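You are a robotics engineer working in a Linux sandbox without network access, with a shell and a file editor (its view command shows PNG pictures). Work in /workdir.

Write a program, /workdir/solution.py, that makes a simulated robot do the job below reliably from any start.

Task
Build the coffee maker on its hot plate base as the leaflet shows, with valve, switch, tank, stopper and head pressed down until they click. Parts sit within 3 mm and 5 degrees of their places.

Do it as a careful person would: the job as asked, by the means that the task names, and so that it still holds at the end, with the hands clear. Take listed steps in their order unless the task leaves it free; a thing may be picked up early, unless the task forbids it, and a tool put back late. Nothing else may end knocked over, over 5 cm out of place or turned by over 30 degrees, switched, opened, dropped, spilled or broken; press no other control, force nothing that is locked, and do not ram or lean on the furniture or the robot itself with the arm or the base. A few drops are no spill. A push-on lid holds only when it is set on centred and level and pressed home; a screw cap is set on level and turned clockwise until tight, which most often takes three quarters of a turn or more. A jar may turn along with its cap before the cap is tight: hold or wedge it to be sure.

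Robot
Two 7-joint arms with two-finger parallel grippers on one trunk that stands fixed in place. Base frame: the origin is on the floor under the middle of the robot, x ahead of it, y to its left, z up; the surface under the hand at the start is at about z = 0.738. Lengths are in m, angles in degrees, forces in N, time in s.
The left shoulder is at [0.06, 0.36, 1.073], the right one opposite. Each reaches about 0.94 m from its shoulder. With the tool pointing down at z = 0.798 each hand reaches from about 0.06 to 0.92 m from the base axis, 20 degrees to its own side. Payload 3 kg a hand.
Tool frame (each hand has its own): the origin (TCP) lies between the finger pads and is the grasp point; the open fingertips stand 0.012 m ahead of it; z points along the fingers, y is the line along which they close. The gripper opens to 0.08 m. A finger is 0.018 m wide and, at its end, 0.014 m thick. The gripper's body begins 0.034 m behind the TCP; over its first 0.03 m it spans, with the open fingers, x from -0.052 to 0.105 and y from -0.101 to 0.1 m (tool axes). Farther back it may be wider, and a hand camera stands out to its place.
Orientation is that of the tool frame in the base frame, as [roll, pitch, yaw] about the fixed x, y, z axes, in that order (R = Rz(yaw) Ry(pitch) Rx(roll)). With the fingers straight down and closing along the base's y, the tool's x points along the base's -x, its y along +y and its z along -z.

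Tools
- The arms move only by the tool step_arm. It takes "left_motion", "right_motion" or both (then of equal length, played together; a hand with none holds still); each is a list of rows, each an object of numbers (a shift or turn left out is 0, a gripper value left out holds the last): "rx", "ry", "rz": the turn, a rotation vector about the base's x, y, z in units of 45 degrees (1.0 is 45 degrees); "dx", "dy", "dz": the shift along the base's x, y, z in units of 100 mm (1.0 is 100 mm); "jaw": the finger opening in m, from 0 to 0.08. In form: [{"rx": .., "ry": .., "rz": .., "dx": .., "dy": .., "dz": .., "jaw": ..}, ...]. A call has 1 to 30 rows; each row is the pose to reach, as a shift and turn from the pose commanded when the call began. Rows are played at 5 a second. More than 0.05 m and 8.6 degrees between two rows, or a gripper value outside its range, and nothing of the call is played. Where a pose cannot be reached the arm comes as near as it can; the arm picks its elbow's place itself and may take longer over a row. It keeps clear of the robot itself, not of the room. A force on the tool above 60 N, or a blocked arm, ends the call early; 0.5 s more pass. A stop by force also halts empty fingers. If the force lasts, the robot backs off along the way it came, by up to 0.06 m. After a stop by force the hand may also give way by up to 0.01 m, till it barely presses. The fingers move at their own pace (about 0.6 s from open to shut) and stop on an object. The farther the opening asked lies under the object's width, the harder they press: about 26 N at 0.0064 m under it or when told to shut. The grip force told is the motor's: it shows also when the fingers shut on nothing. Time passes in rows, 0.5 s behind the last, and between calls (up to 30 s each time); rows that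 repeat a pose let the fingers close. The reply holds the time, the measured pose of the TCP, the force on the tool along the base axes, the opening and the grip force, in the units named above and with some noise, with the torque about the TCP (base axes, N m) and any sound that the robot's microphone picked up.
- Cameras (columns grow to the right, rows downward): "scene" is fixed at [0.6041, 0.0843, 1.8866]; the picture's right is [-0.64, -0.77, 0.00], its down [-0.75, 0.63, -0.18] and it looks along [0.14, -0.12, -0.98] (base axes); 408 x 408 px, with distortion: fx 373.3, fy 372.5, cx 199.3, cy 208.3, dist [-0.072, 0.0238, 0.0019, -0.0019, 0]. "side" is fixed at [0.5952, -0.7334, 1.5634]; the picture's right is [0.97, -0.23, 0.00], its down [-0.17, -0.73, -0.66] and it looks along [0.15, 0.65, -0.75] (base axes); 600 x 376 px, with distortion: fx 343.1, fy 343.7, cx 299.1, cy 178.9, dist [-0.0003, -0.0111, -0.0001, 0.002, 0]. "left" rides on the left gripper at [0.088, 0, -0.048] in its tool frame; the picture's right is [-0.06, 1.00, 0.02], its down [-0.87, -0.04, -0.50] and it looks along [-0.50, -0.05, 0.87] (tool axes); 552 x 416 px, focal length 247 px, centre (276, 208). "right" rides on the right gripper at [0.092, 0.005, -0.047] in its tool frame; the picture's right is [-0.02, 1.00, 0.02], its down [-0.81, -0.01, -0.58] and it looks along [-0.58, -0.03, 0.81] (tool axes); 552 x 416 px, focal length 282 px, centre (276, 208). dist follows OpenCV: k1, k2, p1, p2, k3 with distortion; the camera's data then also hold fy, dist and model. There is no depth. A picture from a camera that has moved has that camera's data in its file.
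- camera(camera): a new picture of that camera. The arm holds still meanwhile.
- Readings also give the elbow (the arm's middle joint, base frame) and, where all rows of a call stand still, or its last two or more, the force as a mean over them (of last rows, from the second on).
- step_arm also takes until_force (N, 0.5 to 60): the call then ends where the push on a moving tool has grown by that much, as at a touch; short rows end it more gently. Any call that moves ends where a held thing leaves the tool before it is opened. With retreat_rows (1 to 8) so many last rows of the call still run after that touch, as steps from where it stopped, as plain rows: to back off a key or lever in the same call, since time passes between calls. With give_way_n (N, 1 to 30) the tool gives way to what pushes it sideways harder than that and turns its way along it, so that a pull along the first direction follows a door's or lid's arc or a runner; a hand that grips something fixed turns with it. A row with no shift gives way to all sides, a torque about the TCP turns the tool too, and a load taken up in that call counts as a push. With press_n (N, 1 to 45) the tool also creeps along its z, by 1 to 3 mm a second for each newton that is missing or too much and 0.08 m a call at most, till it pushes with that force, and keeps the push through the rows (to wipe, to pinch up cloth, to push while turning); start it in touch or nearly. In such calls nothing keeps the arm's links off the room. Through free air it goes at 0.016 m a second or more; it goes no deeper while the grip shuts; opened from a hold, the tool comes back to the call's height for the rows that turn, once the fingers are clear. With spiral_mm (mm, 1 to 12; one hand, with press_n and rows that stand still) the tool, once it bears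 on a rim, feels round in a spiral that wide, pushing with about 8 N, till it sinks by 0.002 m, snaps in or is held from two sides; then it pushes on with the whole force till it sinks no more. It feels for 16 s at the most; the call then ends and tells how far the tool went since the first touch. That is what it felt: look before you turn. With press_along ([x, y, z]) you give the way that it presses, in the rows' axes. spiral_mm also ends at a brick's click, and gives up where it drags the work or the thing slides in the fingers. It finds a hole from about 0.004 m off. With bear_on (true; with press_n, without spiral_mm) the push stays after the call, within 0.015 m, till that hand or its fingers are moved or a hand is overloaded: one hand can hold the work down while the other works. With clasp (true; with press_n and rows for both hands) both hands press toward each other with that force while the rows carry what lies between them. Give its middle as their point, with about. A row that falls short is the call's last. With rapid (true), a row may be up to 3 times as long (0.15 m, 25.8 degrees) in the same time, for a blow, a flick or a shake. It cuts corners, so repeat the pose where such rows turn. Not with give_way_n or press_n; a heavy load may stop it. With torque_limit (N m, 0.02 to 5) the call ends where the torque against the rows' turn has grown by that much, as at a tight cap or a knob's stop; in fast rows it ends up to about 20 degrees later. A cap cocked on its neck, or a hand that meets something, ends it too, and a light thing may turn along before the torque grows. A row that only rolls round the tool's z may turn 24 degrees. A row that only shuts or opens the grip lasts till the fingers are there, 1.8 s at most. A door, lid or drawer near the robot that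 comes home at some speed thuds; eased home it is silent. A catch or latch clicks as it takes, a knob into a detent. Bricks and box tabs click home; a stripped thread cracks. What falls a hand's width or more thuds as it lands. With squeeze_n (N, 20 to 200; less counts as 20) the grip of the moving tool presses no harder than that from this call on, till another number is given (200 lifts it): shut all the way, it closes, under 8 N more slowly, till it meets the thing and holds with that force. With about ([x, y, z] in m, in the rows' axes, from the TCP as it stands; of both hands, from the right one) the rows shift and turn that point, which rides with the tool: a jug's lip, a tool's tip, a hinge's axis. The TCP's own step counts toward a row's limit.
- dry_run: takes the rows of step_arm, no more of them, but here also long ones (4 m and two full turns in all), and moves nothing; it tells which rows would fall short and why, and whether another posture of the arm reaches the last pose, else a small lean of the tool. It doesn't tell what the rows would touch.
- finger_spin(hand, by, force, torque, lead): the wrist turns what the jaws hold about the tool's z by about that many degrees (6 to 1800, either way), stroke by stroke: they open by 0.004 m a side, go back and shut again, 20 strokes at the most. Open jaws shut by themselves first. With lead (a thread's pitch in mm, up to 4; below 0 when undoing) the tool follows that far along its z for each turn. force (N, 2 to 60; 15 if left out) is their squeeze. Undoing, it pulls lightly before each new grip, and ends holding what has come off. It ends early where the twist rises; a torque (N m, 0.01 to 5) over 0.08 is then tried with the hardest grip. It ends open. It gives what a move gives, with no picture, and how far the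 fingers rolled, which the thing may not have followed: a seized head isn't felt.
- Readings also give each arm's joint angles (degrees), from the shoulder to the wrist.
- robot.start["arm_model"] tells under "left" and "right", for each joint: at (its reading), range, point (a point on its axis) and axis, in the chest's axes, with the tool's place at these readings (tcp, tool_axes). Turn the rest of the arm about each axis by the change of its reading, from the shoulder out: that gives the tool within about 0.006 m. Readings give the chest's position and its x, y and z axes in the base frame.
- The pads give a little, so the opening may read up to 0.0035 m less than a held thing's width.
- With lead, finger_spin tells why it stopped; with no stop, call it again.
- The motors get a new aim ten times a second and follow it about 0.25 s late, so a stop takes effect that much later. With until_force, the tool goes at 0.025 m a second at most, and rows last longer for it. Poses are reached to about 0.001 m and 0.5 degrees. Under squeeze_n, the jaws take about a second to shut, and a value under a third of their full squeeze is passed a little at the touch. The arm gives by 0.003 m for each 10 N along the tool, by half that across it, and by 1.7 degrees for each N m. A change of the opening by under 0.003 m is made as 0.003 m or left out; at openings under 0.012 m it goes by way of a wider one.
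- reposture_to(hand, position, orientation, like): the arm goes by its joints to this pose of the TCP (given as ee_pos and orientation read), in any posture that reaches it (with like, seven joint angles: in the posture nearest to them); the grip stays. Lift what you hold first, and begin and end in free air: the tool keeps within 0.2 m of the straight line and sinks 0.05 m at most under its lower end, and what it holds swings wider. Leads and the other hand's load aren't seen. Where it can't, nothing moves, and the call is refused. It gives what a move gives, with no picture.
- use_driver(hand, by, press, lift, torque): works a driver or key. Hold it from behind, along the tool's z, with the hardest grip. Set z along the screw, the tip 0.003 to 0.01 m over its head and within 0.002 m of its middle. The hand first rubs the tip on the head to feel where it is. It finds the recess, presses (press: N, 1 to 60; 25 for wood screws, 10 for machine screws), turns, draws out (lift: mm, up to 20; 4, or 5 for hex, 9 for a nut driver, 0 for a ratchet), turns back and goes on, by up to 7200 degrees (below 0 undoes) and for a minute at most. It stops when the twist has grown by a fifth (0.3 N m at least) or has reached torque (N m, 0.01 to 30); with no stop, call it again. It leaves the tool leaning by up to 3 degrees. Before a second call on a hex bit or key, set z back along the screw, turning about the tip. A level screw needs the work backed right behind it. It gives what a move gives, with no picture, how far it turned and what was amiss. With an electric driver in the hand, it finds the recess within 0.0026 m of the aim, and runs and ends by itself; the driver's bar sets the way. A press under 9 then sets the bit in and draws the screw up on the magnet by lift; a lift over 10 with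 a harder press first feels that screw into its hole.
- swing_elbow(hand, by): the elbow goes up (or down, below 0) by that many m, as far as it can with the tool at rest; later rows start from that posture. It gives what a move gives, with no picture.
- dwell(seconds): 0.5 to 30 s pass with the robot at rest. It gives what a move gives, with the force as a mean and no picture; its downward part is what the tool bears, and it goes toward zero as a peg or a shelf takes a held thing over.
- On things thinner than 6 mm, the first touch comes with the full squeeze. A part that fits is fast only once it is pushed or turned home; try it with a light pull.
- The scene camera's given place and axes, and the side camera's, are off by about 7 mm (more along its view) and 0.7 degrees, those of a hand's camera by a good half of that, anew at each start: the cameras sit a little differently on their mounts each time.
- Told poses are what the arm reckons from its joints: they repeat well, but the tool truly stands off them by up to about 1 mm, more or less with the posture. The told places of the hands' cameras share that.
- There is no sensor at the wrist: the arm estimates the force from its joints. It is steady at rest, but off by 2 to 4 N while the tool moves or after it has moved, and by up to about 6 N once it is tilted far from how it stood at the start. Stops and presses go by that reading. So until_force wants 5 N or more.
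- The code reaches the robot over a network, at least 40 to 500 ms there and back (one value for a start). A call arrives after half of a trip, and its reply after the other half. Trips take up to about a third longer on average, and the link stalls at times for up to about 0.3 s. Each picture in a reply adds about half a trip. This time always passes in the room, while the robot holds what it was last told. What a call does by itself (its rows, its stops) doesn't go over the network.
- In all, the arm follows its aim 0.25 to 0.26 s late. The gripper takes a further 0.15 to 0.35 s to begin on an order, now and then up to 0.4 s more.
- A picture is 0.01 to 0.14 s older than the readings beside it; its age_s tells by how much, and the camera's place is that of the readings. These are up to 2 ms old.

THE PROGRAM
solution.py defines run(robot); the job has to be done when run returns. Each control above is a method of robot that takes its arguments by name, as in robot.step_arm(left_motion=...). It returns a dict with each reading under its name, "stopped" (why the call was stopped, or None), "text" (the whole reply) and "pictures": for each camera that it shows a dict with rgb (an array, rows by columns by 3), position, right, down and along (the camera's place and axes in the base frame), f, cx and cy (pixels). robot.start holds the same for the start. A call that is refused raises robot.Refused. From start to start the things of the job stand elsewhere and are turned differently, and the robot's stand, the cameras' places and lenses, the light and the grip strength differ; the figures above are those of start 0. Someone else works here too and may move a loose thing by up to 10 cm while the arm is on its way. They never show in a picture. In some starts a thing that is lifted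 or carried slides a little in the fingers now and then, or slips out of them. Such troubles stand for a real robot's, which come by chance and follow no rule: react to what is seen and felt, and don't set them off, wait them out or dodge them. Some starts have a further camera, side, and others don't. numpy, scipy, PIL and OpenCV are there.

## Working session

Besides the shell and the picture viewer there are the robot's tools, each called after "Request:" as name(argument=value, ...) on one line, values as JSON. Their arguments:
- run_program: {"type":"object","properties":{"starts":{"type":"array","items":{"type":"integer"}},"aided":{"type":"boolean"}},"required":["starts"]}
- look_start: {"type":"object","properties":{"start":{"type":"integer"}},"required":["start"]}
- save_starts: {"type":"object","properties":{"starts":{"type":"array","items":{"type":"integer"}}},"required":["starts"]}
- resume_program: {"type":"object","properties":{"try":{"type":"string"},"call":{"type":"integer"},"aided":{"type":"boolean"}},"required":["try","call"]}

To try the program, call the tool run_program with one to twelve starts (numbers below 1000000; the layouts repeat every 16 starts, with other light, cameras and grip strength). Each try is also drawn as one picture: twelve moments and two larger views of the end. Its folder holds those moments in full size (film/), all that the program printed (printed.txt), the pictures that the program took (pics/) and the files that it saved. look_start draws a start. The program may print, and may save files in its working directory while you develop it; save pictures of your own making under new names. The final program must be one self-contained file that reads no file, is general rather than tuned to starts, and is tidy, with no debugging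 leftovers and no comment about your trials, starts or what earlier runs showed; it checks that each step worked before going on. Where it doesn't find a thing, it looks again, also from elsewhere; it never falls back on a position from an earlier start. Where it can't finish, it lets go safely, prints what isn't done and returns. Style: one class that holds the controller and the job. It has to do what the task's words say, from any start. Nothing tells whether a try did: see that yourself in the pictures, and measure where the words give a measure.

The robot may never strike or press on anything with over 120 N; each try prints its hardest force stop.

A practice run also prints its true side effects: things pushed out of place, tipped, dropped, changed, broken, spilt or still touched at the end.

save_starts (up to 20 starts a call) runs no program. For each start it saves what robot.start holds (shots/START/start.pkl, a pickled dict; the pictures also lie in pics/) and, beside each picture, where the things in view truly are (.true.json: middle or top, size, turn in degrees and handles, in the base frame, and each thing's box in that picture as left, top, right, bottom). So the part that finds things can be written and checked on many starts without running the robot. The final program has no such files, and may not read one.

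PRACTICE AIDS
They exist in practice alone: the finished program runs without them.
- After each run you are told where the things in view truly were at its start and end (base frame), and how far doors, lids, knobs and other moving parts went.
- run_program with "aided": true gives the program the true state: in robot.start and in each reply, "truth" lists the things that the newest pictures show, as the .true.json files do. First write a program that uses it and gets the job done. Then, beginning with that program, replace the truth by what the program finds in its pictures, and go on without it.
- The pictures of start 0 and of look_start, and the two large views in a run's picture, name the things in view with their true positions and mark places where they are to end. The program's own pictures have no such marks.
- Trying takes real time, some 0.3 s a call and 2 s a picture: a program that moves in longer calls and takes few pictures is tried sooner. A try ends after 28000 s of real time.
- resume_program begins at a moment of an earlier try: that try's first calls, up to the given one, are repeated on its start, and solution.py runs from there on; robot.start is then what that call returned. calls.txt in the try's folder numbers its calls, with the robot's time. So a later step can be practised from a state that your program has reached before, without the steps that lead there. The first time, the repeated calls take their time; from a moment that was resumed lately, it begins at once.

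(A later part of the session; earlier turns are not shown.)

Request:
run_program(starts=[0,1,2,3,4,5,6,7,8,11,12,13], aided=true)

```text
start 0: the program ran to its end; ended at 56 s after 30 calls; force stops 0; side effects: none; picture: runs/007_start0/film.png
truly, at the start (base frame, m): hot plate base middle [0.697, -0.018, 0.758], turned -119.0 degrees; riser tube middle [0.888, -0.022, 0.838], turned -94.0 degrees; steel jug middle [0.799, -0.245, 0.783], turned -102.0 degrees; filter cone middle [0.679, -0.442, 0.766], turned -107.0 degrees; mesh filter middle [0.793, -0.402, 0.764], turned -62.0 degrees; spray arm middle [0.595, -0.197, 0.746], turned -93.0 degrees; top cover middle [0.684, 0.353, 0.751], turned -107.0 degrees; inlet valve middle [0.646, 0.185, 0.757], turned -94.0 degrees; rocker switch middle [0.741, -0.187, 0.752], turned -115.0 degrees; water tank middle [0.813, 0.187, 0.813], turned -71.0 degrees; jug stopper middle [0.67, -0.276, 0.749], turned -114.0 degrees; brew head middle [0.862, 0.366, 0.761], turned -83.0 degrees
truly, at the end (base frame, m): hot plate base middle [0.697, -0.018, 0.758], turned -119.0 degrees; riser tube middle [0.888, -0.022, 0.838], turned -94.0 degrees; steel jug middle [0.799, -0.245, 0.783], turned -102.0 degrees; filter cone middle [0.679, -0.442, 0.766], turned -107.0 degrees; mesh filter middle [0.793, -0.402, 0.764], turned -62.0 degrees; spray arm middle [0.595, -0.197, 0.746], turned -93.0 degrees; top cover middle [0.684, 0.353, 0.751], turned -107.0 degrees; inlet valve middle [0.646, 0.185, 0.757], turned -94.0 degrees; rocker switch middle [0.741, -0.187, 0.752], turned -115.0 degrees; water tank middle [0.813, 0.187, 0.813], turned -71.0 degrees; jug stopper middle [0.67, -0.276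, 0.749], turned -114.0 degrees; brew head middle [0.862, 0.366, 0.761], turned -83.0 degrees
[-1.3, -23.6, -1.2, 138.8, -0.7, 64.7, -2.3]

start 1: the program ran to its end; ended at 49 s after 30 calls; force stops 0; side effects: none; picture: runs/007_start1/film.png
truly, at the start (base frame, m): hot plate base middle [0.701, 0.149, 0.76], turned -69.0 degrees; riser tube middle [0.877, 0.175, 0.842], turned -82.0 degrees; steel jug middle [0.801, -0.027, 0.786], turned -68.0 degrees; filter cone middle [0.817, -0.235, 0.768], turned -110.0 degrees; mesh filter middle [0.697, -0.259, 0.766], turned -92.0 degrees; spray arm middle [0.624, -0.059, 0.748], turned -78.0 degrees; top cover middle [0.618, 0.512, 0.753], turned -56.0 degrees; inlet valve middle [0.597, 0.327, 0.759], turned -82.0 degrees; rocker switch middle [0.696, -0.015, 0.754], turned -73.0 degrees; water tank middle [0.756, 0.354, 0.817], turned -77.0 degrees; jug stopper middle [0.717, -0.13, 0.752], turned -88.0 degrees; brew head middle [0.828, 0.538, 0.763], turned -90.0 degrees
truly, at the end (base frame, m): hot plate base middle [0.701, 0.149, 0.76], turned -69.0 degrees; riser tube middle [0.877, 0.175, 0.842], turned -82.0 degrees; steel jug middle [0.801, -0.027, 0.786], turned -68.0 degrees; filter cone middle [0.817, -0.235, 0.768], turned -110.0 degrees; mesh filter middle [0.697, -0.259, 0.766], turned -92.0 degrees; spray arm middle [0.624, -0.059, 0.748], turned -78.0 degrees; top cover middle [0.618, 0.512, 0.753], turned -56.0 degrees; inlet valve middle [0.597, 0.327, 0.759], turned -82.0 degrees; rocker switch middle [0.696, -0.015, 0.754], turned -73.0 degrees; water tank middle [0.756, 0.354, 0.817], turned -77.0 degrees; jug stopper middle [0.717, -0.13, 0.752], turned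 -88.0 degrees; brew head middle [0.828, 0.538, 0.763], turned -90.0 degrees
[-1.1, -23.4, -1.5, 138.5, -0.7, 65.0, -2.0]

start 2: the program ran to its end; ended at 50 s after 30 calls; force stops 0; side effects: none; picture: runs/007_start2/film.png
truly, at the start (base frame, m): hot plate base middle [0.697, 0.011, 0.752], turned -54.0 degrees; riser tube middle [0.884, -0.007, 0.832], turned -92.0 degrees; steel jug middle [0.891, -0.137, 0.777], turned -79.0 degrees; filter cone middle [0.843, -0.333, 0.76], turned -124.0 degrees; mesh filter middle [0.688, -0.413, 0.758], turned -117.0 degrees; spray arm middle [0.599, -0.225, 0.74], turned -98.0 degrees; top cover middle [0.665, 0.365, 0.746], turned -96.0 degrees; inlet valve middle [0.635, 0.19, 0.752], turned -92.0 degrees; rocker switch middle [0.787, -0.193, 0.747], turned -109.0 degrees; water tank middle [0.81, 0.18, 0.808], turned -85.0 degrees; jug stopper middle [0.699, -0.283, 0.744], turned -83.0 degrees; brew head middle [0.826, 0.363, 0.755], turned -91.0 degrees
truly, at the end (base frame, m): hot plate base middle [0.697, 0.011, 0.752], turned -54.0 degrees; riser tube middle [0.884, -0.007, 0.832], turned -92.0 degrees; steel jug middle [0.891, -0.137, 0.777], turned -79.0 degrees; filter cone middle [0.843, -0.333, 0.76], turned -124.0 degrees; mesh filter middle [0.688, -0.413, 0.758], turned -117.0 degrees; spray arm middle [0.599, -0.225, 0.74], turned -98.0 degrees; top cover middle [0.665, 0.365, 0.746], turned -96.0 degrees; inlet valve middle [0.635, 0.19, 0.752], turned -92.0 degrees; rocker switch middle [0.787, -0.193, 0.747], turned -109.0 degrees; water tank middle [0.81, 0.18, 0.808], turned -85.0 degrees; jug stopper middle [0.699, -0.283, 0.744], turned -83.0 degrees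; brew head middle [0.826, 0.363, 0.755], turned -91.0 degrees
[-1.3, -23.4, -1.4, 138.5, -0.4, 65.0, -2.5]

start 3: the program ran to its end; ended at 56 s after 30 calls; force stops 0; side effects: none; picture: runs/007_start3/film.png
truly, at the start (base frame, m): hot plate base middle [0.691, -0.07, 0.757], turned -103.0 degrees; riser tube middle [0.87, -0.08, 0.838], turned -97.0 degrees; steel jug middle [0.743, -0.285, 0.783], turned -98.0 degrees; filter cone middle [0.763, -0.432, 0.765], turned -103.0 degrees; mesh filter middle [0.605, -0.449, 0.763], turned -113.0 degrees; spray arm middle [0.556, -0.296, 0.745], turned -95.0 degrees; top cover middle [0.703, 0.303, 0.751], turned -107.0 degrees; inlet valve middle [0.64, 0.139, 0.757], turned -97.0 degrees; rocker switch middle [0.681, -0.232, 0.752], turned -130.0 degrees; water tank middle [0.795, 0.138, 0.813], turned -111.0 degrees; jug stopper middle [0.655, -0.312, 0.749], turned -117.0 degrees; brew head middle [0.932, 0.293, 0.76], turned -59.0 degrees
truly, at the end (base frame, m): hot plate base middle [0.691, -0.07, 0.757], turned -103.0 degrees; riser tube middle [0.87, -0.08, 0.838], turned -97.0 degrees; steel jug middle [0.743, -0.285, 0.783], turned -98.0 degrees; filter cone middle [0.763, -0.432, 0.765], turned -103.0 degrees; mesh filter middle [0.605, -0.449, 0.763], turned -113.0 degrees; spray arm middle [0.556, -0.296, 0.745], turned -95.0 degrees; top cover middle [0.703, 0.303, 0.751], turned -107.0 degrees; inlet valve middle [0.64, 0.139, 0.757], turned -97.0 degrees; rocker switch middle [0.681, -0.232, 0.752], turned -130.0 degrees; water tank middle [0.795, 0.138, 0.813], turned -111.0 degrees; jug stopper middle [0.655, -0.312, 0.749], turned -117.0 degrees;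 brew head middle [0.932, 0.293, 0.76], turned -59.0 degrees
[-1.3, -23.6, -1.3, 138.7, -0.7, 64.7, -2.4]

start 4: the program ran to its end; ended at 48 s after 30 calls; force stops 0; side effects: none; picture: runs/007_start4/film.png
truly, at the start (base frame, m): hot plate base middle [0.728, 0.038, 0.768], turned -78.0 degrees; riser tube middle [0.895, 0.034, 0.847], turned -91.0 degrees; steel jug middle [0.791, -0.192, 0.793], turned -88.0 degrees; filter cone middle [0.777, -0.382, 0.776], turned -71.0 degrees; mesh filter middle [0.613, -0.316, 0.774], turned -79.0 degrees; spray arm middle [0.61, -0.121, 0.756], turned -92.0 degrees; top cover middle [0.731, 0.392, 0.761], turned -94.0 degrees; inlet valve middle [0.642, 0.227, 0.767], turned -91.0 degrees; rocker switch middle [0.728, -0.136, 0.762], turned -53.0 degrees; water tank middle [0.805, 0.243, 0.823], turned -63.0 degrees; jug stopper middle [0.691, -0.219, 0.76], turned -88.0 degrees; brew head middle [0.91, 0.407, 0.771], turned -104.0 degrees
truly, at the end (base frame, m): hot plate base middle [0.728, 0.038, 0.768], turned -78.0 degrees; riser tube middle [0.895, 0.034, 0.847], turned -91.0 degrees; steel jug middle [0.791, -0.192, 0.793], turned -88.0 degrees; filter cone middle [0.777, -0.382, 0.776], turned -71.0 degrees; mesh filter middle [0.613, -0.316, 0.774], turned -79.0 degrees; spray arm middle [0.61, -0.121, 0.756], turned -92.0 degrees; top cover middle [0.731, 0.392, 0.761], turned -94.0 degrees; inlet valve middle [0.642, 0.227, 0.767], turned -91.0 degrees; rocker switch middle [0.728, -0.136, 0.762], turned -53.0 degrees; water tank middle [0.805, 0.243, 0.823], turned -63.0 degrees; jug stopper middle [0.691, -0.219, 0.76], turned -88.0 degrees; brew head middle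 [0.91, 0.407, 0.771], turned -104.0 degrees
[-1.2, -23.6, -1.4, 138.8, -0.7, 64.6, -2.2]

start 5: the program ran to its end; ended at 47 s after 30 calls; force stops 0; side effects: none; picture: runs/007_start5/film.png
truly, at the start (base frame, m): hot plate base middle [0.71, 0.087, 0.754], turned -104.0 degrees; riser tube middle [0.862, 0.109, 0.838], turned -85.0 degrees; steel jug middle [0.857, -0.06, 0.78], turned -90.0 degrees; filter cone middle [0.825, -0.278, 0.762], turned -62.0 degrees; mesh filter middle [0.702, -0.329, 0.76], turned -111.0 degrees; spray arm middle [0.602, -0.144, 0.741], turned -88.0 degrees; top cover middle [0.603, 0.486, 0.747], turned -69.0 degrees; inlet valve middle [0.59, 0.274, 0.753], turned -85.0 degrees; rocker switch middle [0.684, -0.048, 0.748], turned -48.0 degrees; water tank middle [0.771, 0.312, 0.812], turned -98.0 degrees; jug stopper middle [0.73, -0.153, 0.745], turned -95.0 degrees; brew head middle [0.819, 0.477, 0.757], turned -84.0 degrees
truly, at the end (base frame, m): hot plate base middle [0.71, 0.087, 0.754], turned -104.0 degrees; riser tube middle [0.862, 0.109, 0.838], turned -85.0 degrees; steel jug middle [0.857, -0.06, 0.78], turned -90.0 degrees; filter cone middle [0.825, -0.278, 0.762], turned -62.0 degrees; mesh filter middle [0.702, -0.329, 0.76], turned -111.0 degrees; spray arm middle [0.602, -0.144, 0.741], turned -88.0 degrees; top cover middle [0.603, 0.486, 0.747], turned -69.0 degrees; inlet valve middle [0.59, 0.274, 0.753], turned -85.0 degrees; rocker switch middle [0.684, -0.048, 0.748], turned -48.0 degrees; water tank middle [0.771, 0.312, 0.812], turned -98.0 degrees; jug stopper middle [0.73, -0.153, 0.745], turned -95.0 degrees; brew head middle [0.819, 0.477, 0.757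], turned -84.0 degrees
[-1.3, -23.6, -1.3, 138.8, -0.5, 64.6, -2.3]

start 6: the program ran to its end; ended at 48 s after 30 calls; force stops 0; side effects: none; picture: runs/007_start6/film.png
truly, at the start (base frame, m): hot plate base middle [0.682, 0.007, 0.758], turned -96.0 degrees; riser tube middle [0.867, 0.001, 0.841], turned -91.0 degrees; steel jug middle [0.638, -0.368, 0.784], turned 73.0 degrees; filter cone middle [0.827, -0.184, 0.767], turned -84.0 degrees; mesh filter middle [0.767, -0.366, 0.765], turned -88.0 degrees; spray arm middle [0.599, -0.207, 0.746], turned -98.0 degrees; top cover middle [0.695, 0.386, 0.752], turned -80.0 degrees; inlet valve middle [0.614, 0.194, 0.758], turned -91.0 degrees; rocker switch middle [0.699, -0.159, 0.753], turned -127.0 degrees; water tank middle [0.761, 0.169, 0.816], turned -86.0 degrees; jug stopper middle [0.711, -0.242, 0.75], turned -119.0 degrees; brew head middle [0.902, 0.381, 0.762], turned -88.0 degrees
truly, at the end (base frame, m): hot plate base middle [0.682, 0.007, 0.758], turned -96.0 degrees; riser tube middle [0.867, 0.001, 0.841], turned -91.0 degrees; steel jug middle [0.638, -0.368, 0.784], turned 73.0 degrees; filter cone middle [0.827, -0.184, 0.767], turned -84.0 degrees; mesh filter middle [0.767, -0.366, 0.765], turned -88.0 degrees; spray arm middle [0.599, -0.207, 0.746], turned -98.0 degrees; top cover middle [0.695, 0.386, 0.752], turned -80.0 degrees; inlet valve middle [0.614, 0.194, 0.758], turned -91.0 degrees; rocker switch middle [0.699, -0.159, 0.753], turned -127.0 degrees; water tank middle [0.761, 0.169, 0.816], turned -86.0 degrees; jug stopper middle [0.711, -0.242, 0.75], turned -119.0 degrees; brew head middle [0.902, 0.381, 0.762], turned -88.0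 degrees
[-1.1, -23.4, -1.5, 138.6, -0.6, 64.8, -2.3]

start 7: the program ran to its end; ended at 47 s after 30 calls; force stops 0; side effects: none; picture: runs/007_start7/film.png
truly, at the start (base frame, m): hot plate base middle [0.72, 0.078, 0.752], turned -95.0 degrees; riser tube middle [0.865, 0.077, 0.835], turned -87.0 degrees; steel jug middle [0.812, -0.32, 0.778], turned 169.0 degrees; filter cone middle [0.646, -0.327, 0.761], turned -74.0 degrees; mesh filter middle [0.854, -0.143, 0.759], turned -53.0 degrees; spray arm middle [0.615, -0.134, 0.74], turned -111.0 degrees; top cover middle [0.627, 0.435, 0.746], turned -61.0 degrees; inlet valve middle [0.599, 0.251, 0.752], turned -87.0 degrees; rocker switch middle [0.582, 0.008, 0.747], turned -76.0 degrees; water tank middle [0.724, 0.257, 0.81], turned -89.0 degrees; jug stopper middle [0.728, -0.187, 0.744], turned -94.0 degrees; brew head middle [0.819, 0.474, 0.756], turned -88.0 degrees
truly, at the end (base frame, m): hot plate base middle [0.72, 0.078, 0.752], turned -95.0 degrees; riser tube middle [0.865, 0.077, 0.835], turned -87.0 degrees; steel jug middle [0.812, -0.32, 0.778], turned 169.0 degrees; filter cone middle [0.646, -0.327, 0.761], turned -74.0 degrees; mesh filter middle [0.854, -0.143, 0.759], turned -53.0 degrees; spray arm middle [0.615, -0.134, 0.74], turned -111.0 degrees; top cover middle [0.627, 0.435, 0.746], turned -61.0 degrees; inlet valve middle [0.599, 0.251, 0.752], turned -87.0 degrees; rocker switch middle [0.582, 0.008, 0.747], turned -76.0 degrees; water tank middle [0.724, 0.257, 0.81], turned -89.0 degrees; jug stopper middle [0.728, -0.187, 0.744], turned -94.0 degrees; brew head middle [0.819, 0.474, 0.756], turned -88.0 degrees
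[-0.9, -23.6, -1.7, 138.8, -0.6, 64.6, -2.3]

start 8: the program ran to its end; ended at 47 s after 30 calls; force stops 0; side effects: none; picture: runs/007_start8/film.png
truly, at the start (base frame, m): hot plate base middle [0.7, 0.089, 0.764], turned -89.0 degrees; riser tube middle [0.862, 0.117, 0.849], turned -85.0 degrees; steel jug middle [0.795, -0.136, 0.791], turned -102.0 degrees; filter cone middle [0.904, -0.251, 0.773], turned -122.0 degrees; mesh filter middle [0.686, -0.323, 0.771], turned -65.0 degrees; spray arm middle [0.607, -0.131, 0.752], turned -93.0 degrees; top cover middle [0.589, 0.45, 0.757], turned -87.0 degrees; inlet valve middle [0.592, 0.285, 0.764], turned -85.0 degrees; rocker switch middle [0.702, -0.095, 0.758], turned -70.0 degrees; water tank middle [0.81, 0.279, 0.823], turned -103.0 degrees; jug stopper middle [0.706, -0.174, 0.756], turned -63.0 degrees; brew head middle [0.799, 0.479, 0.768], turned -109.0 degrees
truly, at the end (base frame, m): hot plate base middle [0.7, 0.089, 0.764], turned -89.0 degrees; riser tube middle [0.862, 0.117, 0.849], turned -85.0 degrees; steel jug middle [0.795, -0.136, 0.791], turned -102.0 degrees; filter cone middle [0.904, -0.251, 0.773], turned -122.0 degrees; mesh filter middle [0.686, -0.323, 0.771], turned -65.0 degrees; spray arm middle [0.607, -0.131, 0.752], turned -93.0 degrees; top cover middle [0.589, 0.45, 0.757], turned -87.0 degrees; inlet valve middle [0.592, 0.285, 0.764], turned -85.0 degrees; rocker switch middle [0.702, -0.095, 0.758], turned -70.0 degrees; water tank middle [0.81, 0.279, 0.823], turned -103.0 degrees; jug stopper middle [0.706, -0.174, 0.756], turned -63.0 degrees; brew head middle [0.799, 0.479, 0.768], turned -109.0 degrees
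[-1.3, -23.5, -1.2, 138.7, -0.7, 64.8, -2.3]

start 11: the program ran to its end; ended at 50 s after 30 calls; force stops 0; side effects: none; picture: runs/007_start11/film.png
truly, at the start (base frame, m): hot plate base middle [0.742, 0.035, 0.762], turned -80.0 degrees; riser tube middle [0.871, 0.014, 0.847], turned -92.0 degrees; steel jug middle [0.808, -0.172, 0.789], turned -113.0 degrees; filter cone middle [0.588, -0.397, 0.771], turned -115.0 degrees; mesh filter middle [0.771, -0.354, 0.769], turned -109.0 degrees; spray arm middle [0.588, -0.121, 0.75], turned -89.0 degrees; top cover middle [0.664, 0.398, 0.755], turned -86.0 degrees; inlet valve middle [0.623, 0.213, 0.762], turned -92.0 degrees; rocker switch middle [0.717, -0.11, 0.756], turned -79.0 degrees; water tank middle [0.734, 0.223, 0.821], turned -106.0 degrees; jug stopper middle [0.677, -0.192, 0.753], turned -78.0 degrees; brew head middle [0.888, 0.368, 0.766], turned -73.0 degrees
truly, at the end (base frame, m): hot plate base middle [0.742, 0.035, 0.762], turned -80.0 degrees; riser tube middle [0.871, 0.014, 0.847], turned -92.0 degrees; steel jug middle [0.808, -0.172, 0.789], turned -113.0 degrees; filter cone middle [0.588, -0.397, 0.771], turned -115.0 degrees; mesh filter middle [0.771, -0.354, 0.769], turned -109.0 degrees; spray arm middle [0.588, -0.121, 0.75], turned -89.0 degrees; top cover middle [0.664, 0.398, 0.755], turned -86.0 degrees; inlet valve middle [0.623, 0.213, 0.762], turned -92.0 degrees; rocker switch middle [0.717, -0.11, 0.756], turned -79.0 degrees; water tank middle [0.734, 0.223, 0.821], turned -106.0 degrees; jug stopper middle [0.677, -0.192, 0.753], turned -78.0 degrees; brew head middle [0.888, 0.368, 0.766], turned -73.0 degrees
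[-1.2, -23.5, -1.4, 138.7, -0.5, 64.7, -2.5]

start 12: the program ran to its end; ended at 51 s after 30 calls; force stops 0; side effects: none; picture: runs/007_start12/film.png
truly, at the start (base frame, m): hot plate base middle [0.748, 0.018, 0.752], turned -102.0 degrees; riser tube middle [0.88, 0.04, 0.838], turned -89.0 degrees; steel jug middle [0.811, -0.203, 0.779], turned -94.0 degrees; filter cone middle [0.783, -0.335, 0.761], turned -95.0 degrees; mesh filter middle [0.644, -0.38, 0.759], turned -66.0 degrees; spray arm middle [0.594, -0.218, 0.74], turned -83.0 degrees; top cover middle [0.722, 0.46, 0.745], turned -87.0 degrees; inlet valve middle [0.624, 0.228, 0.752], turned -90.0 degrees; rocker switch middle [0.605, 0.009, 0.746], turned -89.0 degrees; water tank middle [0.81, 0.179, 0.812], turned -96.0 degrees; jug stopper middle [0.667, -0.251, 0.744], turned -82.0 degrees; brew head middle [0.909, 0.38, 0.756], turned -97.0 degrees
truly, at the end (base frame, m): hot plate base middle [0.748, 0.018, 0.752], turned -102.0 degrees; riser tube middle [0.88, 0.04, 0.838], turned -89.0 degrees; steel jug middle [0.811, -0.203, 0.779], turned -94.0 degrees; filter cone middle [0.783, -0.335, 0.761], turned -95.0 degrees; mesh filter middle [0.644, -0.38, 0.759], turned -66.0 degrees; spray arm middle [0.594, -0.218, 0.74], turned -83.0 degrees; top cover middle [0.722, 0.46, 0.745], turned -87.0 degrees; inlet valve middle [0.624, 0.228, 0.752], turned -90.0 degrees; rocker switch middle [0.605, 0.009, 0.746], turned -89.0 degrees; water tank middle [0.81, 0.179, 0.812], turned -96.0 degrees; jug stopper middle [0.667, -0.251, 0.744], turned -82.0 degrees; brew head middle [0.909, 0.38, 0.756], turned -97.0 degrees
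[-1.3, -23.5, -1.4, 138.7, -0.4, 64.8, -2.3]

start 13: the program ran to its end; ended at 49 s after 30 calls; force stops 0; side effects: none; picture: runs/007_start13/film.png
truly, at the start (base frame, m): hot plate base middle [0.698, 0.102, 0.756], turned -103.0 degrees; riser tube middle [0.849, 0.106, 0.838], turned -84.0 degrees; steel jug middle [0.821, -0.3, 0.782], turned -9.0 degrees; filter cone middle [0.767, -0.114, 0.764], turned -70.0 degrees; mesh filter middle [0.632, -0.321, 0.762], turned -108.0 degrees; spray arm middle [0.59, -0.127, 0.744], turned -85.0 degrees; top cover middle [0.599, 0.434, 0.749], turned -81.0 degrees; inlet valve middle [0.576, 0.269, 0.756], turned -84.0 degrees; rocker switch middle [0.643, -0.086, 0.75], turned -87.0 degrees; water tank middle [0.752, 0.26, 0.813], turned -98.0 degrees; jug stopper middle [0.663, -0.153, 0.748], turned -72.0 degrees; brew head middle [0.768, 0.478, 0.759], turned -76.0 degrees
truly, at the end (base frame, m): hot plate base middle [0.698, 0.102, 0.756], turned -103.0 degrees; riser tube middle [0.849, 0.106, 0.838], turned -84.0 degrees; steel jug middle [0.821, -0.3, 0.782], turned -9.0 degrees; filter cone middle [0.767, -0.114, 0.764], turned -70.0 degrees; mesh filter middle [0.632, -0.321, 0.762], turned -108.0 degrees; spray arm middle [0.59, -0.127, 0.744], turned -85.0 degrees; top cover middle [0.599, 0.434, 0.749], turned -81.0 degrees; inlet valve middle [0.576, 0.269, 0.756], turned -84.0 degrees; rocker switch middle [0.643, -0.086, 0.75], turned -87.0 degrees; water tank middle [0.752, 0.26, 0.813], turned -98.0 degrees; jug stopper middle [0.663, -0.153, 0.748], turned -72.0 degrees; brew head middle [0.768, 0.478, 0.759], turned -76.0 degrees
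[-1.2, -23.5, -1.3, 138.6, -0.8, 64.8, -2.1]
```

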